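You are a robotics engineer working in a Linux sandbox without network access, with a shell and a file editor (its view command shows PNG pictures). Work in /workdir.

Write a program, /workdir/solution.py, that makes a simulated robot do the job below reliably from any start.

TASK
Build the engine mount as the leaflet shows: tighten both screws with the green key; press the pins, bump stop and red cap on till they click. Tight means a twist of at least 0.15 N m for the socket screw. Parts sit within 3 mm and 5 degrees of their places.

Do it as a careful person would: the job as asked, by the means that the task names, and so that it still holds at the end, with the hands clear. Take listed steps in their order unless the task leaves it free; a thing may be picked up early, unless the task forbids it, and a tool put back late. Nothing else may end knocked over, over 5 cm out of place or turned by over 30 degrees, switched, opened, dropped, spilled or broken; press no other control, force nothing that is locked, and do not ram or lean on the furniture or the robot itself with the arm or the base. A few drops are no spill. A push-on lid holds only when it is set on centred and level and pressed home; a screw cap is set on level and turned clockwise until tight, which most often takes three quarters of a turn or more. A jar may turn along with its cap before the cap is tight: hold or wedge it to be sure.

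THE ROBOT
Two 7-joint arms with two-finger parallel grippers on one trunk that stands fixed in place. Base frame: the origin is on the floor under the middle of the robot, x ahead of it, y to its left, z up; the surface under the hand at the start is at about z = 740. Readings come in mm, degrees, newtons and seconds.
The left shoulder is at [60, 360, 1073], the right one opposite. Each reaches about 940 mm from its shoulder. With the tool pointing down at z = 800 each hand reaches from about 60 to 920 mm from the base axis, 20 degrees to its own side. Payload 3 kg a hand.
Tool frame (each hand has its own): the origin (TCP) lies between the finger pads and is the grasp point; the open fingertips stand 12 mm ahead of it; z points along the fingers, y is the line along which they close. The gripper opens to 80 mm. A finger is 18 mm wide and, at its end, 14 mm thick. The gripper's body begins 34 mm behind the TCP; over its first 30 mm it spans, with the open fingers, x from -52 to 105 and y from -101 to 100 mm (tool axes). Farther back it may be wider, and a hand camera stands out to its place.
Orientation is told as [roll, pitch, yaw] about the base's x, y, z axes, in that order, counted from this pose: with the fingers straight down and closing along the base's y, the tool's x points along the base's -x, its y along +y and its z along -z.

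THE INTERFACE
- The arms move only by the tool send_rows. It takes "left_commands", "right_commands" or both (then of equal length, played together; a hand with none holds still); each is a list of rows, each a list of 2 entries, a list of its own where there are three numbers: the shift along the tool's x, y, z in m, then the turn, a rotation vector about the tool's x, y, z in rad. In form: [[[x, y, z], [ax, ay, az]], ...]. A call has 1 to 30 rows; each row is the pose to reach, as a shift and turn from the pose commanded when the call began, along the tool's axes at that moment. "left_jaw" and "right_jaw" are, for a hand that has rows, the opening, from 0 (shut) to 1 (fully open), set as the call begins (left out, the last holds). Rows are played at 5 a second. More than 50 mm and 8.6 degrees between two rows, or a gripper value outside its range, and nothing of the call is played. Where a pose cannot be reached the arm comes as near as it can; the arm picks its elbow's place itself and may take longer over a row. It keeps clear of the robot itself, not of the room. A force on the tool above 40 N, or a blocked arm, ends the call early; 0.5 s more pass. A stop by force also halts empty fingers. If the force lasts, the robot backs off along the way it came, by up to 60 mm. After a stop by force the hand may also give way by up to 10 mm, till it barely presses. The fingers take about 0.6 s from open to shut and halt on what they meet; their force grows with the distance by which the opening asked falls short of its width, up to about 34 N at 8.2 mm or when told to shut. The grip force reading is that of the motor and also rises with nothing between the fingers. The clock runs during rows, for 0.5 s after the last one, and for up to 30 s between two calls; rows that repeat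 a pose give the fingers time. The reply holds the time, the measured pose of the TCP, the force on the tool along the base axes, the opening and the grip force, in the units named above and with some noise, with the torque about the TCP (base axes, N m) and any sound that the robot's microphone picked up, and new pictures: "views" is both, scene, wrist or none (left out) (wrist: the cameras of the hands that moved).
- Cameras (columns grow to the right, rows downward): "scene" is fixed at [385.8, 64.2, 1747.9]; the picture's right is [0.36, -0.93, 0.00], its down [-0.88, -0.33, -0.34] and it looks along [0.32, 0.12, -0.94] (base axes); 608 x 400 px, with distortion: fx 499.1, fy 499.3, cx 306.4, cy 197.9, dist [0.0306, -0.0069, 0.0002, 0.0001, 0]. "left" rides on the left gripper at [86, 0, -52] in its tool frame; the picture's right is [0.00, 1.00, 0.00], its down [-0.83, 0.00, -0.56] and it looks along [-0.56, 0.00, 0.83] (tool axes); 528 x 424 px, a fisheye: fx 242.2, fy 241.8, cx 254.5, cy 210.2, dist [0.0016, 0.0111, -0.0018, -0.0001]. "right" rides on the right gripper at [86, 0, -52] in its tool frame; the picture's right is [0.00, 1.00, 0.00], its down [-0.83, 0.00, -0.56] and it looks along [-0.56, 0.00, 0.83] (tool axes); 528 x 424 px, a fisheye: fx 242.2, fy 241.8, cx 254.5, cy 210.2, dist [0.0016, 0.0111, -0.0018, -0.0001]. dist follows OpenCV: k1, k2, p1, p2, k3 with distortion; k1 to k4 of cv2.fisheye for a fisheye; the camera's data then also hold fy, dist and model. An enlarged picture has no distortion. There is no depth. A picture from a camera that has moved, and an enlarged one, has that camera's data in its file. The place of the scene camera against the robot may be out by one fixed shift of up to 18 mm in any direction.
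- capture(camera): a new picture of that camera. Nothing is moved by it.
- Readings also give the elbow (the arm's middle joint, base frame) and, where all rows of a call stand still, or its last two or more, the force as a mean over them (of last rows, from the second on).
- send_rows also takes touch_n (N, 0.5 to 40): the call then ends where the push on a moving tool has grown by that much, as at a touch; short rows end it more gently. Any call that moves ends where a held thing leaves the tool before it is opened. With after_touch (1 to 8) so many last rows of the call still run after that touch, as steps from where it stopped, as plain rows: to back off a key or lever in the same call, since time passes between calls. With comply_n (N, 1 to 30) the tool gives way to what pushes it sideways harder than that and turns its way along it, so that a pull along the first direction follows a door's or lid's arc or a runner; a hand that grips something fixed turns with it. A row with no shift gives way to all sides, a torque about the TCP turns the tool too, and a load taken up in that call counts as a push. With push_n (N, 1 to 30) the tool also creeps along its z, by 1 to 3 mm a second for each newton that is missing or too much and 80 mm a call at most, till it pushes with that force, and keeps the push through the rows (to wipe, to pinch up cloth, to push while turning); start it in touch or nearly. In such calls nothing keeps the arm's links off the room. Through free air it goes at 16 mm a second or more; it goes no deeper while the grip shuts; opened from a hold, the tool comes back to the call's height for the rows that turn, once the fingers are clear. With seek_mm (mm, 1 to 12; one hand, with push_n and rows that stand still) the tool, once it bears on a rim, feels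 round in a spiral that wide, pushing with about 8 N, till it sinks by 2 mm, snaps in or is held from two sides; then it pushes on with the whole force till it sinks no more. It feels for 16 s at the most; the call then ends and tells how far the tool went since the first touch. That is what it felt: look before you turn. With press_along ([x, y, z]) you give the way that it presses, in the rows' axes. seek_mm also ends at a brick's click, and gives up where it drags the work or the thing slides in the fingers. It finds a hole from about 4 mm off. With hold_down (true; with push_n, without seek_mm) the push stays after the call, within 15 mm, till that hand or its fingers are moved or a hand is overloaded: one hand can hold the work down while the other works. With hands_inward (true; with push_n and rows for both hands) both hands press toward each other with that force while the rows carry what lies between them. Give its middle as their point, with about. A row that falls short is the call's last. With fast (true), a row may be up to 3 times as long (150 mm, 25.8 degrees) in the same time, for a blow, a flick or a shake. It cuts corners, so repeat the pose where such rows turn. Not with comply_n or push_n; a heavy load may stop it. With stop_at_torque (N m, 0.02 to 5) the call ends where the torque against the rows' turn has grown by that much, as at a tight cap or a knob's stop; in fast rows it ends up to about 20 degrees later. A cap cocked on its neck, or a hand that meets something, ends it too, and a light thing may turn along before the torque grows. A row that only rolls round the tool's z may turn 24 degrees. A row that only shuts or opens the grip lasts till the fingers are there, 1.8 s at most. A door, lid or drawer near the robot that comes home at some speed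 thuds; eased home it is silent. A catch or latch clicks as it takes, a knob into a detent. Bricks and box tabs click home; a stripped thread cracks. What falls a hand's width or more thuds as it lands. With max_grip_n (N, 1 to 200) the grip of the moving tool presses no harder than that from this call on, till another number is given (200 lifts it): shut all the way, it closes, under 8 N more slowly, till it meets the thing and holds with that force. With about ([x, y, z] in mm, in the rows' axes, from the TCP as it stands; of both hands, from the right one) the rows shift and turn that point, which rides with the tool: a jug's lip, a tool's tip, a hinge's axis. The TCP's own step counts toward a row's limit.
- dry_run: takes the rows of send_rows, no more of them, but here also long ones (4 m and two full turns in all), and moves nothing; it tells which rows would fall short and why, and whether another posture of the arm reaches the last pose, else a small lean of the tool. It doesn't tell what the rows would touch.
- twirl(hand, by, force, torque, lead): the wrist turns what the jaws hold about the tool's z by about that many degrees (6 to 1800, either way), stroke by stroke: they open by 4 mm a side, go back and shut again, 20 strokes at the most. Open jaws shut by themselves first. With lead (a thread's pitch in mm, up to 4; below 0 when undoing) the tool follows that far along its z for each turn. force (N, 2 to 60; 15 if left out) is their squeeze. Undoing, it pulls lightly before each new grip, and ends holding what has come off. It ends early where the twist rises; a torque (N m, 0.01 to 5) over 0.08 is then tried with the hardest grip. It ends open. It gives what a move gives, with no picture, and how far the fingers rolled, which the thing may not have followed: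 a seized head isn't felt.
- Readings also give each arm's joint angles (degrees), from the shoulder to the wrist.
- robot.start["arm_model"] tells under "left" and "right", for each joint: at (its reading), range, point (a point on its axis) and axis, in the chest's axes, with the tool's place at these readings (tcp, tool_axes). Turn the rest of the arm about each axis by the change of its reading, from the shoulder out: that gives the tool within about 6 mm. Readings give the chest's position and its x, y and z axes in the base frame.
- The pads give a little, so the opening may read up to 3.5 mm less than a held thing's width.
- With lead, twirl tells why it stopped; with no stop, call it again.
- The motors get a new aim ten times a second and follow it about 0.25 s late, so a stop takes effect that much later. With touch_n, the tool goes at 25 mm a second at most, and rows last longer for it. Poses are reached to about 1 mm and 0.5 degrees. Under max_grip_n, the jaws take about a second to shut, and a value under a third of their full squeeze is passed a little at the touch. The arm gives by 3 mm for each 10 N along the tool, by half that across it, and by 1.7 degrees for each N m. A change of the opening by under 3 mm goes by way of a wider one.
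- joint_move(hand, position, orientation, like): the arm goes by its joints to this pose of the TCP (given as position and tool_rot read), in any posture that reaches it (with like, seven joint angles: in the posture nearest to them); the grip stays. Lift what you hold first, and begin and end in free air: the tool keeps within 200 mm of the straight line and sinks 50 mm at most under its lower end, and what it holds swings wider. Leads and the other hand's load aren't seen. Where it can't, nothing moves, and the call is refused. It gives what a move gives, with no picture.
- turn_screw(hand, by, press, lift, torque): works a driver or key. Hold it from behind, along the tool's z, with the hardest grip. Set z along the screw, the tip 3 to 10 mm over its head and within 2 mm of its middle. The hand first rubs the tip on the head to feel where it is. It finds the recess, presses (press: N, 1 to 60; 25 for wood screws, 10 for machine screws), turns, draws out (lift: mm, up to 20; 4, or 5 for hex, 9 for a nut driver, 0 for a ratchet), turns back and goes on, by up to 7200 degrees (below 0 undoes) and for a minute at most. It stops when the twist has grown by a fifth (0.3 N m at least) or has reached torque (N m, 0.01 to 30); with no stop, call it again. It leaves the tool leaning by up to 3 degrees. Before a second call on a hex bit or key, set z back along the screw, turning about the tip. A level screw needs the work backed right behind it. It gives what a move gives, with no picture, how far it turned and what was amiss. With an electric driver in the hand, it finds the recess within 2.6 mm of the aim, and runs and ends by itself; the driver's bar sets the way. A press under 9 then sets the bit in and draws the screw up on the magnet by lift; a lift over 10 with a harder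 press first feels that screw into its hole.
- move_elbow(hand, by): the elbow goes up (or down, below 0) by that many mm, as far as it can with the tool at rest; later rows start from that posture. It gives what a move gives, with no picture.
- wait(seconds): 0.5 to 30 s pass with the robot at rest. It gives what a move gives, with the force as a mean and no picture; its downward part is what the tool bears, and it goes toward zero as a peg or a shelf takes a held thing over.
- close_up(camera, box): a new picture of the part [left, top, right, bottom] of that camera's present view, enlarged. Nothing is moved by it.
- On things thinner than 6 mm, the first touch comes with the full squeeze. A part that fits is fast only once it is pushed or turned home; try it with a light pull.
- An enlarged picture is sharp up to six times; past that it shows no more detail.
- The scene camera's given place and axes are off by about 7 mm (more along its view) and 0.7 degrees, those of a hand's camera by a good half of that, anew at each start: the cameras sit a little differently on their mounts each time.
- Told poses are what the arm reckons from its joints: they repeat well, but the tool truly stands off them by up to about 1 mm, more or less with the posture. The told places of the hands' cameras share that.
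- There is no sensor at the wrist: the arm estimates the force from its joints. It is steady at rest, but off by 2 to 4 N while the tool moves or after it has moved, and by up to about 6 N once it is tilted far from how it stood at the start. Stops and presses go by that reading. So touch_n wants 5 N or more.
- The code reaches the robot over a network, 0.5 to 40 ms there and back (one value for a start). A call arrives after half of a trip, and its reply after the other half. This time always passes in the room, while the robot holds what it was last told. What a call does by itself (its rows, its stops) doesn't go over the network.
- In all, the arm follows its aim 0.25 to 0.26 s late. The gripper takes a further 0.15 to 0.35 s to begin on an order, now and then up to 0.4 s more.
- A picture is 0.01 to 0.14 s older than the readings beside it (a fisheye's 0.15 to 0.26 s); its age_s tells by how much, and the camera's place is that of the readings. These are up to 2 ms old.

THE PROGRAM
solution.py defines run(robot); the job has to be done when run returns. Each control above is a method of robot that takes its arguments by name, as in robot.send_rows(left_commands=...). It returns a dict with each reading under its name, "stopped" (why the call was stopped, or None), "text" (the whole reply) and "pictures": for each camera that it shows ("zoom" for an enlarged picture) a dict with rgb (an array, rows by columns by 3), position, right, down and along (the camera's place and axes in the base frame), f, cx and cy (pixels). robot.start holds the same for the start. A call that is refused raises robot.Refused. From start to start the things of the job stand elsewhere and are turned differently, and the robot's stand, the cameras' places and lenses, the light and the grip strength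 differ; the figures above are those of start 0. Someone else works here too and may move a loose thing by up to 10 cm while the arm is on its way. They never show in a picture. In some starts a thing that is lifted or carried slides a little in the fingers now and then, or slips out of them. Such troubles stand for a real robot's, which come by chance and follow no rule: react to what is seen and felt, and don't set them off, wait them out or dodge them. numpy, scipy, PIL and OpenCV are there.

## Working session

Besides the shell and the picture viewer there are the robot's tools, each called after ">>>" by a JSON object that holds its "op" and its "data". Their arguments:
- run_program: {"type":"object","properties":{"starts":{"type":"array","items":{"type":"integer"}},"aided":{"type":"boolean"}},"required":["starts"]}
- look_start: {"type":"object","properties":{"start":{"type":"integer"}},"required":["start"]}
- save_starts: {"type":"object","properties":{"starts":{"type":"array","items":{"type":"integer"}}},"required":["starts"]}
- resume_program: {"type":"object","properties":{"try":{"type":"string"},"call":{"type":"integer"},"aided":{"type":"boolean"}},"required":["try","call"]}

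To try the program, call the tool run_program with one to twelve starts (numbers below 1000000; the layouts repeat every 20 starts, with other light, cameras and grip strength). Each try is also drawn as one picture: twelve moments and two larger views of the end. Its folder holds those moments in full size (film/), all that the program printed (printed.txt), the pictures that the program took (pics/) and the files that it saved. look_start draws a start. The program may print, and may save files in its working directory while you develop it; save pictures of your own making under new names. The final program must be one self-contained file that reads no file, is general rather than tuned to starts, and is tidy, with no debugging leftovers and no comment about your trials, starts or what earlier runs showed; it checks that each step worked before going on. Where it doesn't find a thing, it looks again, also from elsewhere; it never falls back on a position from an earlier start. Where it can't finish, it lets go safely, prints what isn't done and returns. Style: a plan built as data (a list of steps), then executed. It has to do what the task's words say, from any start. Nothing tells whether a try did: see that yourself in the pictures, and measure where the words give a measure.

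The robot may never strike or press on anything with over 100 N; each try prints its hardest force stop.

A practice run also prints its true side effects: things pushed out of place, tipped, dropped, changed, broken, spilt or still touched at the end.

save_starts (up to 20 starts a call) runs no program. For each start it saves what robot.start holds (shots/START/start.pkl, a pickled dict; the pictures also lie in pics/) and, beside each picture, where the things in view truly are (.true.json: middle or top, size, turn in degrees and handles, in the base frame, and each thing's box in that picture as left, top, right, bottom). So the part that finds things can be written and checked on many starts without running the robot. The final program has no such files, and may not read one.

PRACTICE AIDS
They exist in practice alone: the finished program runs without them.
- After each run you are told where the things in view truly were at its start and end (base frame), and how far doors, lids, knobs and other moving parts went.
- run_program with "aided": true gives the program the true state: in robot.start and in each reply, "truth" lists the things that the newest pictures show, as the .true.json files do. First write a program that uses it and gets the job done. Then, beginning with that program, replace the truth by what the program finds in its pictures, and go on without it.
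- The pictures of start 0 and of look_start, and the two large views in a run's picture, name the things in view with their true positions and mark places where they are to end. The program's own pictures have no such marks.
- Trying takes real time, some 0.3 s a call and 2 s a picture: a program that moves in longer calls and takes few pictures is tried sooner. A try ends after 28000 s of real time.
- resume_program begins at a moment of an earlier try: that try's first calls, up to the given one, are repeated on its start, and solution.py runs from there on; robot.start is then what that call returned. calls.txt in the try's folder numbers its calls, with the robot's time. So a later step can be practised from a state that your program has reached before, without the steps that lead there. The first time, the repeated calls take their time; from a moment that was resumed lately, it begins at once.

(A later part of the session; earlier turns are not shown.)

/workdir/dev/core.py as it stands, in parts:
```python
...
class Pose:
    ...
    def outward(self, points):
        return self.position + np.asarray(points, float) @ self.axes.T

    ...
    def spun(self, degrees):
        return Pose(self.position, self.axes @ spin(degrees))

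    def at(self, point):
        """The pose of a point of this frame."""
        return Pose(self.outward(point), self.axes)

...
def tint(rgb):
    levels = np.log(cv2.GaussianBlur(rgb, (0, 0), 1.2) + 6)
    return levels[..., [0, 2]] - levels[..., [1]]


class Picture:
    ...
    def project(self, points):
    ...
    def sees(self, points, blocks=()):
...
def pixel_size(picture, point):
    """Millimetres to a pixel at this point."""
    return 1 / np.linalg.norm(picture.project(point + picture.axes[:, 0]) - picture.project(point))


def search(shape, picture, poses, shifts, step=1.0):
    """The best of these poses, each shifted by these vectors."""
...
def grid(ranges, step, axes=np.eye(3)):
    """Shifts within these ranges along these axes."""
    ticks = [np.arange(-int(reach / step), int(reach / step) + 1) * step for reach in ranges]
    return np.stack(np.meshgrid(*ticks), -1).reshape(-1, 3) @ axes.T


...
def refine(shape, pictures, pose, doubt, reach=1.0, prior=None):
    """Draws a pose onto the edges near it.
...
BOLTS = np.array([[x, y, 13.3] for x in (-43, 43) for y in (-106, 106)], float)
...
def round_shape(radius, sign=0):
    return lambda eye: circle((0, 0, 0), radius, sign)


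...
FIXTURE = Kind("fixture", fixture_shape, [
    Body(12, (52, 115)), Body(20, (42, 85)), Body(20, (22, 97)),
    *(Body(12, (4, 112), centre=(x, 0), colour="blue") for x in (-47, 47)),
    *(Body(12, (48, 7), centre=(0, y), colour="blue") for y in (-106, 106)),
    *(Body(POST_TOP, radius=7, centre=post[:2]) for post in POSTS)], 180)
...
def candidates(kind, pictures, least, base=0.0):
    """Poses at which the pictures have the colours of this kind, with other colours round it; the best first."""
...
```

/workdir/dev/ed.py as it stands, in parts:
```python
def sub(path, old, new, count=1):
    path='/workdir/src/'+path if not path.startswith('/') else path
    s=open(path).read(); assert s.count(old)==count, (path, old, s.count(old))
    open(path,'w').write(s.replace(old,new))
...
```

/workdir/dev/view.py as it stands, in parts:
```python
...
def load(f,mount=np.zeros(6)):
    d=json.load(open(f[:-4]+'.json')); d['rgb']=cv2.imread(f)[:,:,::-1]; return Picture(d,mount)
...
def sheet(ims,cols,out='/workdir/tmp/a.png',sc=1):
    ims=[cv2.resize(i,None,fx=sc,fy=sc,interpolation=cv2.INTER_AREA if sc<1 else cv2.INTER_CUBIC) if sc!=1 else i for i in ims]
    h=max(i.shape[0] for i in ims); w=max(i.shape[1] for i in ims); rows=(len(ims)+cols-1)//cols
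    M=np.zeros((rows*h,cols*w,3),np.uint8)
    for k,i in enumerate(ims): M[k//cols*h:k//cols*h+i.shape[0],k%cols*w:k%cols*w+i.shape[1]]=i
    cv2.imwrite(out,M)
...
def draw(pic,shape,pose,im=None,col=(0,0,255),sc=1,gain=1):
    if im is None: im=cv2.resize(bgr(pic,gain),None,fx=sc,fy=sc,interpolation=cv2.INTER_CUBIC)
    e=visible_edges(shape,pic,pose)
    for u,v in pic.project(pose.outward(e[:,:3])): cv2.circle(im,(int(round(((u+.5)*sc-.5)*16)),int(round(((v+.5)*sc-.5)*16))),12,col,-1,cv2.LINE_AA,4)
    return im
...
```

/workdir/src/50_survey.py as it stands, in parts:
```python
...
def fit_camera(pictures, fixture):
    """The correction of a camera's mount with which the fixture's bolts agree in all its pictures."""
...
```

```bash
cd /workdir && cat src/45_plan.py src/50_survey.py dev/devtools.py dev/full.py dev/off.py dev/lg.sh build.sh
```

```text
# ---------------------------------------------------------------- choosing how to hold things

HEADINGS = np.arange(-90.0, 480.0, 10.0)


def hand_points(opening):
    """Points on the hand's underside, in the tool's frame."""
    half = opening / 2
    finger = [(x, half + y, z) for x in (-8.8, -4.4, 0, 4.4, 8.8) for z, back in ((12, 14), (3, 14.5), (-6, 15))
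              for y in np.linspace(0, back, 4)]
    finger += [(x, half + y, z) for x in (-10, -5, 0, 5, 10) for y, z in ((18, -11), (22, -17), (26, -22))]
    palm = [(x, y, z) for x, z in ((0, -34), (9, -34), (19, -34), (25, -42), (31, -50), (32, -65), (32, -85))
            for y in np.arange(2, 104, 5)]
    box = [(x, y, z) for x, z in ((-28, -41), (-36, -41), (-44, -41), (-53, -41), (-53, -55), (-53, -70), (-53, -85))
           for y in (2, 8, 14, 21)]
    camera = [(x, y, z) for x, z in ((42, -62), (54, -60), (66, -57), (76, -52), (87, -46), (97, -56), (106, -68))
              for y in (3, 9, 16)]
    wrist = [(55 * np.cos(angle), 55 * np.sin(angle), z) for angle in np.linspace(0.1, 3.0, 12) for z in (-100, -130)]
    one_side = np.array(finger + palm + [(-x, y, z) for x, y, z in palm if x] + box + camera + wrist)
    return np.vstack([one_side, one_side * [1, -1, 1]])


def travel_height(kind, grip, lean):
    """The TCP's height at which a held thing passes over all others."""
    return TABLE + 110 + max(grip.point(lean)[2] + kind.peg, 30)


@dataclass
class Bench:
    """What stands on the table: known things, the heights of anything else, and where the bare table shows."""
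    things: list
    clutter: np.ndarray = None
    bare: np.ndarray = None

    def clearance(self, points, without=()):
        """How far these points keep from everything; a gap above something counts threefold."""
        room = 3 * (points[..., 2] - TABLE - self.clutter[cell_of(points)])
        for thing in self.things:
            if thing not in without:
                near = ((np.linalg.norm(points[..., :2] - thing.pose.position[:2], axis=-1) < thing.kind.radius + 15)
                        & (points[..., 2] < thing.pose.position[2] + thing.kind.height + 5))
                room[near] = np.minimum(room[near], thing.clearance(points[near]))
        return room

    def hiding(self, point, without=()):
        """The boxes of the things near a point, which may hide it."""
        return [block for thing in self.things for block in thing.blocks(-0.5)
                if thing not in without and np.linalg.norm((thing.pose.position - point)[:2]) < thing.kind.radius + 110]

    def free_spots(self, thing, near):
        """Places on the bare table with room for a thing, well apart; those nearest to a point come first."""
        room = CELL * ndimage.distance_transform_edt(self.bare)[::8, ::8]
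        cells = CELLS[::8, ::8]
        for other in self.things:
            if other is not thing:
                room = np.minimum(room, other.clearance(cells) - 12)
        cells = cells[(room > thing.kind.radius + 15) & (cells[..., 0] > 590) & (cells[..., 0] < 860)]
        while len(cells):
            spot = cells[np.linalg.norm((cells - near)[:, :2], axis=1).argmin()]
            cells = cells[np.linalg.norm(cells - spot, axis=1) > 45]
            for turn in range(0, max(thing.kind.period, 1), 60):
                yield Pose(spot, spin(thing.pose.yaw + turn))


@dataclass
class Stance:
    """A way to hold a thing at a place, and its worth: from 0 (barely possible) to 1 (with room to spare)."""
    side: str
    lean: float
    grip: Grip
    heading: float
    worth: float


def rate(bench, side, thing, tcps, headings, lean, opening, without=(), sweep=0):
    """The worth of each heading for a hand that holds a thing from these TCPs and then turns clockwise by sweep."""
    tcps = np.broadcast_to(tcps, (len(headings), 3))
    rise = np.linspace(0, TABLE + 110 + thing.kind.peg - thing.pose.position[2], 3).clip(0)[:, None, None] * UP
    turns = np.linspace(0, sweep, 1 + sweep // 20)
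    comfort = np.min([ease(side, tcps + rise, headings - turn, lean) for turn in turns], axis=(0, 1))
    within = (comfort > 0.2) & (tcps[:, 1] * np.sign(SHOULDER[side][1]) > -260)
    room = np.zeros(len(headings))
    if within.any():
        points = np.concatenate([hand_points(opening) @ tool_axes(headings[within] - turn, lean).transpose(0, 2, 1)
                                 for turn in turns], axis=1) + tcps[within, None]
        room[within] = bench.clearance(points, without).min(1)
    merits = np.minimum([(comfort - 0.2) / 1.6, (room - 1.5) / 4.5], 1)
    worth = 0.65 * merits.min(0) + 0.26 * merits.mean(0) + 0.02 * comfort + 0.002 * np.minimum(room, 15)
    return np.where(merits.min(0) > 0, worth, 0)


def stances(bench, thing, play, without=(), period=360, sweep=0):
    """For each hand, lean and grip, the best heading to hold a thing where it is, with so much play a finger."""
    best = {}
    for side, grip, lean in ((side, grip, lean) for side in SHOULDER for grip in thing.kind.grips for lean in grip.leans):
        headings = thing.pose.yaw + grip.turn + period * np.arange(-4, 5) if thing.kind.period else HEADINGS
        worths = rate(bench, side, thing, thing.pose.outward(grip.point(lean)), headings, lean, grip.width + 2 * play,
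                      without, sweep)
        if worths.max() > 0:
            best[side, lean, grip] = Stance(side, lean, grip, headings[worths.argmax()], worths.max())
    return best


def ways_to_take(bench, thing, without=()):
    return stances(bench, thing, 4, [thing, *without])


@dataclass
class Transfer:
    """A thing's way to a goal, with one hand, lean and grip."""
    worth: float = -1
    thing: Thing = None
    goal: Pose = None
    pick: Stance = None
    place: Stance = None


def best_transfer(thing, goal, picks, places):
    pairs = [(picks[key], places[key]) for key in picks if key in places]
    transfers = [Transfer(min(pick.worth, place.worth) + 0.2 * (pick.worth + place.worth) - 0.006 * abs(pick.lean - 20)
                          - pick.grip.drawback, thing, goal, pick, place) for pick, place in pairs]
    return max(transfers, key=lambda transfer: transfer.worth, default=Transfer())


def best_stopover(bench, thing, picks, near, onward=None):
    """The best transfer of a thing to a free spot near a point; onward are the stances to which it has to go from there."""
    best = Transfer()
    for spot in itertools.islice(bench.free_spots(thing, near), 30 if picks else 0):
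        there = ways_to_take(bench, Thing(thing.kind, spot), [thing])
        transfer = best_transfer(thing, spot, picks, there)
        enough = min(0.8, max(pick.worth for pick in picks.values()) - 0.1)
        if onward is not None:
            transfer.worth = min(transfer.worth, best_transfer(thing, spot, there, onward).worth)
            enough = min(enough, max(place.worth for place in onward.values()) - 0.1)
        best = max(best, transfer, key=lambda transfer: transfer.worth)
        if best.worth > enough:
            break
    return best


def stroke_range(side, tcp, lean):
    """The headings between which a hand turns freely at this place, at most 135 degrees apart."""
    headings = np.arange(-90.0, 480.0, 3.0)
    comfort = np.minimum(ease(side, tcp, headings, lean), ease(side, tcp + 18 * UP, headings, lean))
    for count in range(46, 23, -1):
        least = np.lib.stride_tricks.sliding_window_view(comfort, count).min(1)
        if least.max() > 0.8:
            break
    return headings[least.argmax()], headings[least.argmax() + count - 1], least.max()


# ---------------------------------------------------------------- finding things on the table

CELL = 1.5
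CELLS = np.stack(np.meshgrid(np.arange(530, 1010, CELL), np.arange(-690, 690, CELL), [TABLE], indexing="ij"), -1)[:, :, 0]


def cell_of(points):
    """Row and column of the table's cell under each point."""
    index = np.round((points[..., :2] - CELLS[0, 0, :2]) / CELL).astype(int)
    return tuple(np.moveaxis(np.clip(index, 0, np.array(CELLS.shape[:2]) - 1), -1, 0))


def colour_map(pictures, colour, height):
    """For each cell, the share of the pictures that show this colour at this height above it."""
    points = CELLS + height * UP
    seen = [picture.sees(points) for picture in pictures]
    shown = sum(picture.shows(colour, points) * mask for picture, mask in zip(pictures, seen))
    return np.float32(shown / np.maximum(sum(seen), 1))


def candidates(kind, pictures, least, base=0.0):
    """Poses at which the pictures have the colours of this kind, with other colours round it; the best first."""
    reach = int((kind.radius + 10) / CELL)
    offsets = CELL * np.stack(np.mgrid[-reach:reach + 1, -reach:reach + 1], -1)
    layers = {}
    for body in kind.bodies:
        if body.colour:
            layers.setdefault((body.colour, base + body.top), []).append(body)
    maps = {layer: colour_map(pictures, *layer) for layer in layers}
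    best, best_yaw = np.zeros(CELLS.shape[:2]), np.zeros(CELLS.shape[:2])
    for yaw in range(0, max(kind.period, 1), 5):
        local = offsets @ spin(yaw)[:2, :2]
        gap = np.min([body.distance(local) for body in kind.bodies], axis=0)
        score = 0
        for layer, bodies in layers.items():
            inside = np.any([(body.distance(local) < -0.5) & (np.linalg.norm(local - body.centre, axis=-1) >= body.hole)
                             for body in bodies], axis=0)
            around = (gap > 2) & (np.min([body.distance(local) for body in bodies], axis=0) < 8)
            score += cv2.filter2D(maps[layer], -1, inside / inside.sum() - around / around.sum()) / len(layers)
        best_yaw[score > best] = yaw
        best = np.maximum(best, score)
    while best.max() > least:
        cell = np.unravel_index(best.argmax(), best.shape)
        yield Pose(CELLS[cell] + base * UP, spin(wrap(best_yaw[cell], kind.period or 360))), best[cell]
        best[np.linalg.norm(CELLS - CELLS[cell], axis=-1) < max(kind.radius, 15)] = 0


def fit_standing(kind, pictures, pose, reach=3.0):
    """The pose of an upright thing near this one, at the same height, and the share of its edges that show."""
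    pictures = sorted(pictures, key=lambda picture: (not picture.sees(pose.position[None])[0],
                                                     np.linalg.norm(picture.position - pose.position)))
    turns = np.arange(-4.5, 5, 1.5) if kind.period else (0,)
    step = max(0.6, pixel_size(pictures[0], pose.position))
    pose = search(kind.shape, pictures[0], [pose.spun(turn) for turn in turns], grid([reach, reach, 0], step), 1.3 * step)
    return refine(kind.shape, pictures[:None if kind.period else 2], pose, [3, 3, 0, 0, 0, 3 if kind.period else 0], 2 * step)


def socket_turn(picture, top):
    """The bearing of a corner of the hexagon socket at this place, from the directions of the edges in it."""
    offsets = grid([3.6, 3.6, 0], 0.08).reshape(91, 91, 3)
    by_y, by_x = np.gradient(cv2.GaussianBlur(picture.sample(picture.project(top + offsets)).mean(-1), (0, 0), 1.3))
    slopes = (by_x + 1j * by_y)[np.linalg.norm(offsets, axis=-1) < 3.3]
    return np.angle(-(np.abs(slopes) ** 2 * np.exp(6j * np.angle(slopes))).sum(), deg=True) / 6


def clutter_map(pictures, things):
    """Heights of what stands on the table besides these things, and where the bare table shows.

    Its height is not known: it counts as 50 mm high, or as a board that leans back if it runs out of view.
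    """
    blocks = [block for thing in things for block in thing.blocks(4)]
    seen = [picture.sees(CELLS, blocks) for picture in pictures]
    bare = np.any([mask & (picture.shows("table", CELLS) > 0.5) for picture, mask in zip(pictures, seen)], axis=0)
    taken = ndimage.binary_opening(np.any(seen, axis=0) & ~bare, iterations=2)
    taken &= np.logical_or.accumulate(ndimage.binary_opening(bare, iterations=5), axis=0)
    board = np.logical_and.accumulate(~ndimage.binary_opening(bare, iterations=3)[::-1], axis=0)[::-1]
    board &= np.logical_or.accumulate(board & taken, axis=0)
    heights = np.where(board, 1.7 * CELL * np.cumsum(board, axis=0), 50 * taken)
    return ndimage.maximum_filter(heights, 5), bare


def fit_camera(pictures, fixture):
    """The correction of a camera's mount with which the fixture's bolts agree in all its pictures."""
    marks = []
    for picture in pictures:
        if picture.sees(fixture.outward(BOLTS)).all():
            poses = [fixture.spun(turn) for turn in (-1.5, 0, 1.5)]
            pose = search(fixture_shape, picture, poses, grid([18, 18, 9], 1.5), 1.5)
            for bolt in BOLTS:
                head = search(round_shape(2.2, 1), picture, [pose.at(bolt)], grid([4, 4, 0], 0.5), 0.7)
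                head, share = refine(round_shape(2.2, 1), [picture], head, [2, 2, 0, 0, 0, 0], 0.8)
                if share > 0.7:
                    marks.append((dict(picture.data, rgb=[]), bolt, picture.project(head.position)))
    if len(marks) < 14:
        raise Trouble("the fixture's bolts don't show")

    def misses(guess):
        pose = fixture.changed(np.array([*guess[6:8], 0, 0, 0, guess[8]]))
        gaps = [Picture(data, guess[:6]).project(pose.outward(bolt)) - pixel for data, bolt, pixel in marks]
        return np.concatenate([*gaps, 0.5 * guess[3:6]])

    best = least_squares(misses, np.zeros(9), loss="cauchy", f_scale=0.7)
    note("camera", len(marks), best.x, np.median(np.abs(best.fun)))
    return best.x[:6]


import pickle, time
np.set_printoptions(precision=2, suppress=True, linewidth=200)
def rep(h, tag=''):
    L=h.reply
    extra={k:v for k,v in L.items() if k not in('text','pictures','time_s','truth','chest position','chest axes') and not k.startswith(('left_','right_')) and v and 'allow' not in k}
    print(f"{tag} {h.side[0]} t={L['time_s']} p={h.tcp} e={np.round(h.tcp-h.aim,1)} r={np.round(Rotation.from_matrix(h.axes@h.aim_axes.T).as_rotvec(degrees=True),1)} F={h.force} M={h.reading('moment')} w={h.width} g={h.reading('finger_force')} q={np.round(h.reading('joint angles')).astype(int)}",extra or '')
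def go(h,p,c,t,**kw):
    return h.follow(route(h.side,[*h.aim,h.heading,h.lean],[*p,c,t],False),**kw)
def things(r):
    t=r['truth']
    return t['things'] if isinstance(t,dict) else t
def cube(p,r): return np.array(p)+np.array(list(itertools.product([-1,1],repeat=3)))*r
def snap(pic,name,shape=None,pose=None,gain=1.3):
    im=np.clip(pic.rgb[:,:,::-1]*gain,0,255).astype(np.uint8).copy()
    if shape is not None:
        e=visible_edges(shape,pic,pose)
        for u,v in pic.project(pose.outward(e[:,:3])): cv2.circle(im,(int(u*16),int(v*16)),12,(0,0,255),-1,cv2.LINE_AA,4)
    cv2.imwrite(name+'.png',im)
import os, sys, io, traceback
SHOWN=[0]; NCALL=[0]; NPIC=[0]; TRUTH=[None]
def fmt(a):
    if isinstance(a,(float,np.floating)): return f'{a:.2f}'
    if isinstance(a,Stance): return f'<{a.side[0]} c{a.heading:.0f} t{a.lean} w{a.grip.width} tip{a.grip.tip} turn{a.grip.turn} {a.worth:.2f}>'
    return str(a)
def flat(p): return (p.position,p.axes)
TRUE_NAME={'ring':'ring','bush':'bush','cast arm':'mount arm','plate':'plate','screw':'screw','pin':'pin','bump stop':'bump','cap':'cap','key':'key'}
def middle(kind,pose): return pose.outward([-24.5*(kind is ARM),0,(kind.height-kind.peg)/2])
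def note(*a,show=None,hand=None,text=False,bench=None,state=None):
    s=' '.join(fmt(x) for x in a)
    if show is not None:
        SHOWN[0]+=1; p=show[0]; s+=f' #{SHOWN[0]}'
        rec=dict(n=SHOWN[0],tag=a[0],pic=NPIC[0]-1,call=NCALL[0],data={k:v for k,v in p.data.items() if k!='rgb'},cam=(p.position,p.axes),blocks=[(flat(b[0]),b[1],b[2]) for b in p.blocks],
                 tint=p.table_tint,pose=flat(show[2]),edges=show[2].outward(visible_edges(show[1],p,show[2])[:,:3]).astype(np.float32),truth=TRUTH[0])
        if state is not None:
            h=state; k=h.load.kind; rec.update(kind=k.name,tool=flat(h.tool),held=flat(h.held),grip=k.grips.index(h.hold),heading=h.heading,lean=h.lean,width=h.width,side=h.side,finger_offset=h.finger_offset)
            m=middle(k,h.load_pose); T=[t for t in TRUTH[0] or [] if TRUE_NAME[k.name] in t['name'] and 'centre' in t]
            if T:
                t=min(T,key=lambda t:np.linalg.norm(t['centre']-m)); s+=f" TRUE {(t['centre']-m)@spin(h.heading)} tilt {t.get('tilt')} vs {h.load_pose.tilt:.0f}"
        pickle.dump(rec,open('looks.pkl','ab'))
    if hand is not None:
        L=hand.reply; extra={k:v for k,v in L.items() if k not in('text','pictures','time_s','truth','chest position','chest axes','stopped') and not k.startswith(('left_','right_')) and v and 'allow' not in k}
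        s+=f" | p={hand.tcp} F={hand.force} M={hand.reading('moment')} w={hand.width} q={np.round(hand.reading('joint angles')).astype(int)} "+' '.join(f'{k[:30]}: {str(v)[:(400 if text else 40)]}' for k,v in extra.items())
    if bench is not None:
        im=np.dstack([np.clip(bench.clutter*2,0,255),bench.bare*90,np.max([t.clearance(CELLS)<=0 for t in bench.things],axis=0)*255]).astype(np.uint8)
        SHOWN[0]+=1; cv2.imwrite(f'v{SHOWN[0]:03d}_map.png',im[::-1,::-1])
    open('log.txt','a').write(f'[{NCALL[0]}] '+s+'\n')
class Counted:
    def __init__(s,r): s.r=r; s.start=r.start; s.Refused=r.Refused
    def __getattr__(s,n):
        f=getattr(s.r,n)
        def g(**k):
            NCALL[0]+=1; r=f(**k)
            if n=='close_up': NPIC[0]+=1; TRUTH[0]=things(r) if r.get('truth') else None
            for key in r:
                if ('sound' in key or 'hear' in key) and r[key]: note('SOUND',key,r[key])
            st=r.get('stopped')
            if st and not any(w in st for w in ('as much as was asked','bears again','amount asked')): note('STOP',st)
            return r
        return g
KINDS={k.name:k for k in (FIXTURE,TRAY,STAND,KEY,RING,BUSH,ARM,PLATE,SCREW,PIN,STOP,CAP)}
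def save(job,name):
    def plain(o,memo):
        if isinstance(o,Kind): return ('@kind',o.name)
        if isinstance(o,Counted): return ('@robot',)
        if type(o).__name__ in ('Job','Hand','Thing','Pose','Bench','Grip','Stance'):
            if id(o) not in memo:
                memo[id(o)]=m=['@obj',type(o).__name__,None]; m[2]={k:plain(v,memo) for k,v in o.__dict__.items()}
            return memo[id(o)]
        if isinstance(o,dict): return {k:plain(v,memo) for k,v in o.items() if k!='pictures'}
        if isinstance(o,list): return [plain(v,memo) for v in o]
        return o
    pickle.dump((plain(job,{}),NCALL[0]),open(name,'wb'))
def restore(name,robot):
    memo={}
    def real(o):
        if isinstance(o,tuple) and len(o) and isinstance(o[0],str) and o[0]=='@kind': return KINDS[o[1]]
        if isinstance(o,tuple) and len(o) and isinstance(o[0],str) and o[0]=='@robot': return robot
        if isinstance(o,list) and len(o) and isinstance(o[0],str) and o[0]=='@obj':
            if id(o) not in memo:
                memo[id(o)]=x=object.__new__(globals()[o[1]]); x.__dict__.update({k:real(v) for k,v in o[2].items()})
            return memo[id(o)]
        if isinstance(o,dict): return {k:real(v) for k,v in o.items()}
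        if isinstance(o,list): return [real(v) for v in o]
        return o
    j,NCALL[0]=pickle.load(open(name,'rb')); return real(j)
def steps(job,first=0,last=99):
    for i,step in list(enumerate(PLAN))[first:last]:
        if i: save(job,f'state{i}.pkl')
        note('== STEP',i,step.name,'t',max(h.reply['time_s'] for h in job.hands.values()),'cpu',round(time.process_time()),time.strftime('%H:%M:%S'))
        try:
            if not job.carry_out(step): print('FAILED',i,step.name); note('FAILED'); break
        except Exception:
            note(traceback.format_exc()); print(traceback.format_exc()[-600:]); return
    else: save(job,f'state{i+1}.pkl')
    if last==99: job.withdraw()
    note('== END')
def run(robot):
    steps(Job(Counted(robot)))
from view import *
exec(open('/workdir/dev/devtools.py').read())
import core
def note(*a,**k): print(*(fmt(x) for x in a))
core.note=note
def state(run,n): return restore(f'/workdir/runs/{run}/state{n}.pkl',None)
#!/bin/bash
# lg.sh run pattern : compact log
grep -v -e "clutter" -e "gripped" /workdir/runs/$1/log.txt | sed -e 's/ q=\[[^]]*\]//; s/ M=\[[^]]*\]//; s/stopped in row.*//; s/  */ /g; s/\[ /[/g; s/ \]/]/g' | cut -c1-${2:-170}
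#!/bin/bash
# build.sh [experiment.py] : core -> dev/core.py ; with an experiment, solution.py = core + experiment
cd /workdir; cat src/[0-9]*.py > dev/core.py
if [ -n "$1" ]; then cat dev/core.py dev/devtools.py "$@" > solution.py; else cp dev/core.py solution.py; fi
python3 -m py_compile solution.py && wc -l solution.py
```

```bash
cd /workdir && sed -n 236,262p src/60_job.py && cat dev/view.py && ls runs/029_start6 runs/029_start6/pics | head -80 && dev/lg.sh 029_start6 200 | head -20
```

```text
        swings = [Pose(pivot.position, firm.axes).changed(np.array([0, 0, 0, 0, angle, 0])) for angle in range(-32, 33, 4)]
        pose = search(shape, picture, swings, grid([7, 0.8, 7], 0.8, pivot.axes), 1.0)
        pose, share = refine(shape, [picture], pose, [2, 1, 2, loosely[0], 4, loosely[2]], 1.2)
        change = pivot.relative(pose)
        slid = (np.linalg.norm(change.position) > 2.5 or change.tilt > 4) and share > firm_share + 0.2
        note("in hand", "SLID" * int(slid), change.position, rotation_vector(change.axes), share, show=(picture, shape, pose), state=hand)
        note("   firm", pivot.relative(firm).position, rotation_vector(pivot.relative(firm).axes), firm_share)
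        hand.held = hand.tool.relative((pose if slid else firm).carrying(inner))
        return slid

    def stance_for_load(self, hand, goal, heading, sweep=0):
        """The heading and lean with which the held thing is set upright at its goal, near this heading if it may."""
        kind, thing = hand.load.kind, Thing(hand.load.kind, goal)
        lean, headings = hand.upright_lean, heading + np.arange(-360, 361, 10)
        if kind.period:
            turn = goal.yaw - bearing(tool_axes(heading, lean) @ hand.held.axes[:, 0])
            period = 360 if kind is KEY else kind.period
            headings = heading + wrap(turn, period) + period * np.arange(-2, 3)
        worths = rate(self.bench, hand.side, thing, hand.tcp_for(goal.position, headings, lean), headings, lean,
                      hand.hold.width + 5, [hand.load], sweep)
        if not worths.any():
            raise Trouble(f"the {kind.name} can't be set there as it lies in the fingers")
        return headings[np.where(worths > 0, worths - np.abs(headings - heading) / 60, -np.inf).argmax()], lean

    def bring(self, hand, goal, heading, above, sweep=0):
        """Carries the held thing to so far above its goal, upright and lined up."""
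        height, lean = travel_height(hand.load.kind, hand.hold, hand.lean), hand.lean
import sys; sys.path.insert(0,'/workdir/dev')
from core import *
import pickle, json, glob
np.set_printoptions(precision=2,suppress=True,linewidth=200)
def load(f,mount=np.zeros(6)):
    d=json.load(open(f[:-4]+'.json')); d['rgb']=cv2.imread(f)[:,:,::-1]; return Picture(d,mount)
def top(pic,c,half,z,step,grid=10,gain=1):
    c=np.array(c,float)[:2]; half=np.array(half)*np.ones(2)
    x,y=np.meshgrid(np.arange(c[0]-half[0],c[0]+half[0],step),np.arange(c[1]-half[1],c[1]+half[1],step),indexing='ij'); px=pic.project(np.stack([x,y,0*x+z],-1)); im,ok=pic.sample(px),pic.covers(px); im=np.clip(im*ok[...,None]*gain,0,255).astype(np.uint8)[:,:,::-1].copy()
    if grid:
        for a in np.arange(-(half[0]//grid)*grid,half[0],grid):
            for b in np.arange(-(half[1]//grid)*grid,half[1],grid):
                cv2.circle(im,(int(round((b+half[1])/step)),int(round((a+half[0])/step))),1 if (a or b) else 3,(0,0,255),-1)
    return im
def sheet(ims,cols,out='/workdir/tmp/a.png',sc=1):
    ims=[cv2.resize(i,None,fx=sc,fy=sc,interpolation=cv2.INTER_AREA if sc<1 else cv2.INTER_CUBIC) if sc!=1 else i for i in ims]
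    h=max(i.shape[0] for i in ims); w=max(i.shape[1] for i in ims); rows=(len(ims)+cols-1)//cols
    M=np.zeros((rows*h,cols*w,3),np.uint8)
    for k,i in enumerate(ims): M[k//cols*h:k//cols*h+i.shape[0],k%cols*w:k%cols*w+i.shape[1]]=i
    cv2.imwrite(out,M)
def bgr(pic,gain=1): return np.clip(pic.rgb[:,:,::-1]*gain,0,255).astype(np.uint8).copy()
def draw(pic,shape,pose,im=None,col=(0,0,255),sc=1,gain=1):
    if im is None: im=cv2.resize(bgr(pic,gain),None,fx=sc,fy=sc,interpolation=cv2.INTER_CUBIC)
    e=visible_edges(shape,pic,pose)
    for u,v in pic.project(pose.outward(e[:,:3])): cv2.circle(im,(int(round(((u+.5)*sc-.5)*16)),int(round(((v+.5)*sc-.5)*16))),12,col,-1,cv2.LINE_AA,4)
    return im
def pfit(make,x0,pics,reach=1.0,show=None):
    """fit free parameters of an edge model make(x,eye) in world coordinates"""
    x=np.array(x0,float); I=Pose(np.zeros(3))
    for sh in (1,1,.6,.4,.3,.3):
        M=[]
        for p in pics:
            e=make(x,p.position); n=len(e); ok=p.sees(e[:,:3])
            w=max(sh*reach/pixel_size(p,e[0,:3]),1.5)
            f,nr,cl=nearest_edges(p,I,e,w); M.append((p,f,nr,cl*ok/w,x.copy()))
        def res(y):
            return np.concatenate([dot(f-p.project(make(y,p.position)[:,:3]),nr)*cl*2 for p,f,nr,cl,_ in M]+[(y-x0)*.02])
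        r=least_squares(res,x,loss='cauchy',f_scale=.5); x=r.x
    return x
def circ(c,r,sign=0,n=60):
    a=np.arange(n)*2*np.pi/n; z=0*a
    return np.column_stack([c[0]+r*np.cos(a),c[1]+r*np.sin(a),c[2]+z,-np.sin(a),np.cos(a),z,z+sign])
def seg(a,b,sign=0,n=30):
    a,b=np.array(a,float),np.array(b,float); s=np.linspace(.05,.95,n)[:,None]
    return np.column_stack([a+(b-a)*s,np.tile([*unit(b-a),sign],(n,1))])
runs/029_start6:
calls.txt
film
film.png
log.txt
pics
printed.txt
solution.py

runs/029_start6/pics:
000_left.json
000_left.png
000_right.json
000_right.png
000_scene.json
000_scene.png
005_zoom.json
005_zoom.png
008_zoom.json
008_zoom.png
012_zoom.json
012_zoom.png
017_zoom.json
017_zoom.png
020_zoom.json
020_zoom.png
024_zoom.json
024_zoom.png
028_zoom.json
028_zoom.png
032_zoom.json
032_zoom.png
035_zoom.json
035_zoom.png
039_zoom.json
039_zoom.png
043_zoom.json
043_zoom.png
046_zoom.json
046_zoom.png
051_zoom.json
051_zoom.png
055_zoom.json
055_zoom.png
058_zoom.json
058_zoom.png
063_zoom.json
063_zoom.png
067_zoom.json
067_zoom.png
070_zoom.json
070_zoom.png
074_zoom.json
074_zoom.png
078_zoom.json
078_zoom.png
081_zoom.json
081_zoom.png
085_zoom.json
085_zoom.png
089_zoom.json
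089_zoom.png
092_zoom.json
092_zoom.png
097_zoom.json
097_zoom.png
101_zoom.json
101_zoom.png
104_zoom.json
104_zoom.png
109_zoom.json
109_zoom.png
112_zoom.json
112_zoom.png
116_zoom.json
116_zoom.png
119_zoom.json
119_zoom.png
123_zoom.json
123_zoom.png
[0] == STEP 0 find the parts t 0.00 cpu 0 23:40:48
[38] TROUBLE the fixture's bolts don't show
[76] TROUBLE the fixture's bolts don't show
[114] TROUBLE the fixture's bolts don't show
[152] TROUBLE the fixture's bolts don't show
[190] TROUBLE the fixture's bolts don't show
[190] FAILED
[191] STOP 
[191] == END
```

```bash
cd /workdir && cat > dev/t13.py <<'E'
from off import *
run=sys.argv[1]
fs=sorted(glob.glob(f'/workdir/runs/{run}/pics/*_zoom.png'))
P=[load(f) for f in fs[:12]]
for p in P: print(np.percentile(p.rgb.mean(-1),[5,50,95,99.5]).round(), np.median(p.rgb,axis=(0,1)))
tt={0:np.median([tint(p.rgb) for p in P[:3]],axis=(0,1,2)),1:np.median([tint(p.rgb) for p in P[3:6]],axis=(0,1,2))}
print(tt)
for i,p in enumerate(P[:6]): p.table_tint=tt[i//3]
fx,l=next(candidates(FIXTURE,P[:6],0.4)); print(fx.position,fx.yaw,l)
ims=[]
for picture in P[6:12]:
    print(picture.sees(fx.outward(BOLTS)).all(), pixel_size(picture,fx.position))
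    poses=[fx.spun(t) for t in (-1.5,0,1.5)]
    pose=search(fixture_shape,picture,poses,grid([18,18,9],1.5),1.5)
    out=[]
    for bolt in BOLTS:
        head=search(round_shape(2.2,1),picture,[pose.at(bolt)],grid([4,4,0],.5),.7)
        head,share=refine(round_shape(2.2,1),[picture],head,[2,2,0,0,0,0],.8); out.append(share)
        u,v=picture.project(head.position).astype(int)
        im=draw(picture,round_shape(2.2,1),head,sc=1,gain=2.5); im=cv2.copyMakeBorder(im,30,30,30,30,0)[max(v,0):v+60,max(u,0):u+60]
        ims.append(cv2.resize(im,(150,150),interpolation=cv2.INTER_CUBIC))
    print(pose.position-fx.position,np.round(out,2))
sheet(ims,8)
E
cd dev && python3 t13.py 029_start6; python3 - <<'E'
import cv2,numpy as np,glob
for s in range(20):
    print(s,[np.percentile(cv2.imread(f'/workdir/shots/{s}/pics/000_{c}.png').mean(-1),[50,95]).round() for c in ('left','right')])
E
```

```text
[ 39. 103. 143. 246.] [103. 113.  94.]
[ 41. 106. 135. 235.] [107. 115.  97.]
[ 48. 104. 149. 169.] [105. 113.  96.]
[ 48.  78. 102. 143.] [79. 85. 71.]
[ 58.  89. 144. 183.] [88. 97. 82.]
[ 46.  94. 135. 149.] [ 95. 103.  87.]
[ 31.  99. 148. 157.] [ 99. 108.  98.]
[ 46. 121. 154. 161.] [119. 133. 113.]
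[ 29. 106. 149. 158.] [105. 116. 103.]
[ 22.  87. 134. 142.] [86. 94. 85.]
[ 37.  96. 139. 148.] [ 95. 103.  94.]
[ 42. 105. 139. 157.] [102. 114. 100.]
{0: array([-0.09, -0.17], dtype=float32), 1: array([-0.12, -0.18], dtype=float32)}
[815.  -10.5 740. ] 5.0 0.5515473484992981
True 0.5520888096677704
[ 6.  -1.5 -9. ] [0.13 0.26 0.99 0.45]
True 1.0522673907103115
[10.5 -1.5  7.5] [0.15 0.98 0.09 0.97]
True 0.5714935172278643
[ 9.  -1.5  6. ] [0.12 0.24 0.31 0.99]
True 0.5633208420503076
[-10.5   6.    9. ] [0.97 0.44 0.98 0.15]
True 0.6674877491257564
[-9.   6.  -1.5] [0.99 0.06 0.12 0.25]
True 0.6525396204971691
[ 6.  -7.5  4.5] [0.29 1.   0.03 0.99]
0 [array([ 88., 153.]), array([100., 165.])]
1 [array([ 98., 165.]), array([ 84., 150.])]
2 [array([145., 227.]), array([101., 194.])]
3 [array([101., 172.]), array([110., 179.])]
4 [array([ 82., 177.]), array([123., 205.])]
5 [array([110., 182.]), array([ 93., 146.])]
6 [array([112., 168.]), array([ 95., 150.])]
7 [array([124., 205.]), array([ 99., 177.])]
8 [array([132., 201.]), array([107., 182.])]
9 [array([102., 179.]), array([ 95., 170.])]
10 [array([127., 195.]), array([101., 172.])]
11 [array([135., 198.]), array([106., 182.])]
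12 [array([ 98., 148.]), array([ 90., 143.])]
13 [array([111., 150.]), array([ 77., 133.])]
14 [array([111., 176.]), array([ 99., 171.])]
15 [array([ 97., 149.]), array([ 99., 166.])]
16 [array([100., 171.]), array([101., 184.])]
17 [array([107., 199.]), array([110., 183.])]
18 [array([114., 180.]), array([130., 215.])]
19 [array([ 91., 159.]), array([ 89., 139.])]
```

View /workdir/tmp/a.png

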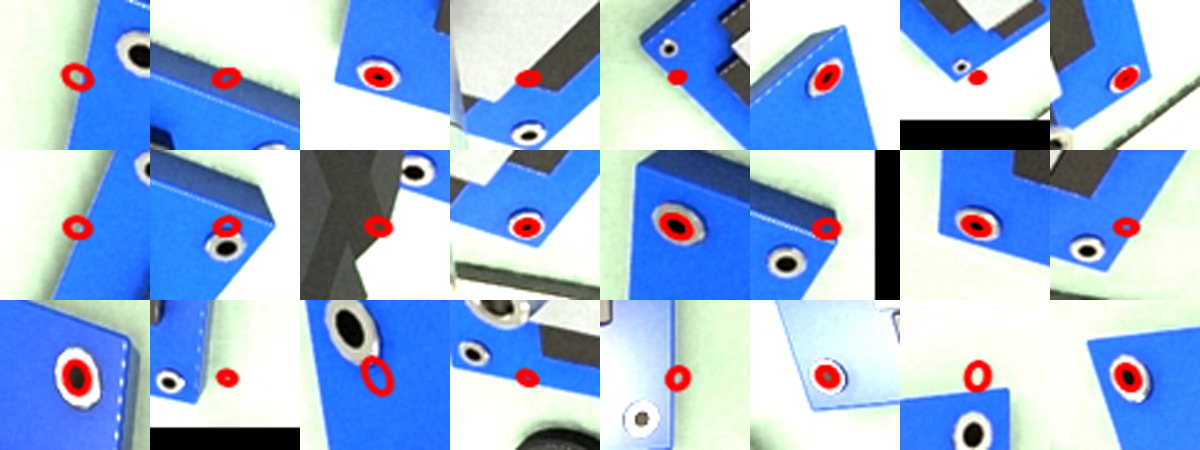

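```bash
cd /workdir && cat dev/ed.py && cat > tmp/e.py <<'E'
import sys; sys.path.insert(0,'/workdir/dev')
from ed import *
f='/workdir/src/50_survey.py'
sub(f,"""            poses = [fixture.spun(turn) for turn in (-1.5, 0, 1.5)]
            pose = search(fixture_shape, picture, poses, grid([18, 18, 9], 1.5), 1.5)
""","""            poses = [fixture.spun(turn) for turn in np.arange(-9, 9.1, 1.5)]
            pose = search(fixture_shape, picture, poses, grid([21, 21, 4.5], 1.5) * [1, 1, 2], 1.5)
""")
sub(f,"turns = np.arange(-4.5, 5, 1.5) if kind.period else (0,)","turns = np.arange(-7.5, 7.6, 1.5) if kind.period else (0,)")
E
python3 tmp/e.py && ./build.sh && cat > dev/t13.py <<'E'
from off import *
import time
for run in sys.argv[1:]:
    fs=sorted(glob.glob(f'/workdir/runs/{run}/pics/*_zoom.png'))
    P=[load(f) for f in fs[:19]]
    tt={0:np.median([tint(p.rgb) for p in P[:3]],axis=(0,1,2)),1:np.median([tint(p.rgb) for p in P[3:6]],axis=(0,1,2))}
    for i,p in enumerate(P[:6]): p.table_tint=tt[i//3]
    fx,l=next(candidates(FIXTURE,P[:6],0.4)); print(run,fx.position,fx.yaw,l)
    t=time.time(); fit_camera(P[6:12],fx); print(time.time()-t)
E
cd dev && python3 t13.py 029_start6 029_start0 029_start4 029_start14; grep camera ../runs/029*/log.txt
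```

```text
def sub(path, old, new, count=1):
    path='/workdir/src/'+path if not path.startswith('/') else path
    s=open(path).read(); assert s.count(old)==count, (path, old, s.count(old))
    open(path,'w').write(s.replace(old,new))
def between(path, start, end, new):
    path='/workdir/src/'+path if not path.startswith('/') else path
    s=open(path).read(); assert s.count(start)==1,(start,s.count(start)); i=s.index(start); j=s.index(end,i+1) if end else len(s)
    open(path,'w').write(s[:i]+new+s[j:])
1650 solution.py
029_start6 [815.  -10.5 740. ] 5.0 0.5515473484992981
camera 24 [-3.71 -1.31 -1.02  0.26  0.02  0.13  4.26  0.42 -5.14] 0.15
10.712235927581787
029_start0 [815.   40.5 740. ] 0.0 0.8174362182617188
camera 23 [ 1.31 -1.02  8.68  0.03 -0.12 -0.02  3.81  0.54  0.03] 0.25
10.7491614818573
029_start4 [ 815.  -157.5  740. ] 0.0 0.8077349066734314
camera 24 [-4.01 -0.4   7.55 -0.02  0.22  0.26  4.15 -2.23 -0.01] 0.13
10.31182336807251
029_start14 [866. -60. 740.] 0.0 0.8097788691520691
camera 23 [-0.67  0.22  2.73  0.07 -0.31 -0.28  0.82  0.12  0.01] 0.15
10.427039623260498
../runs/029_start0/log.txt:[38] camera 23 [-0.11 -1.06  8.42  0.06 -0.07 -0.08  1.96  2.66  0.12] 0.21
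../runs/029_start0/log.txt:[61] camera 24 [3.81 3.97 0.2  0.21 0.11 0.27 2.03 3.03 0.05] 0.14
../runs/029_start14/log.txt:[38] camera 23 [ 0.63  0.13  2.6   0.06 -0.32 -0.33  0.98  1.17  0.04] 0.17
../runs/029_start14/log.txt:[61] camera 23 [ 3.26 -1.04 -0.85  0.3  -0.03 -0.05  2.42  0.44 -0.06] 0.17
../runs/029_start4/log.txt:[38] camera 24 [-3.65 -1.56  6.95 -0.06  0.18  0.28  3.19 -2.15 -0.04] 0.18
../runs/029_start4/log.txt:[61] camera 23 [ 1.04  5.29 -2.16  0.04  0.07  0.27  2.53 -2.04 -0.03] 0.15
```

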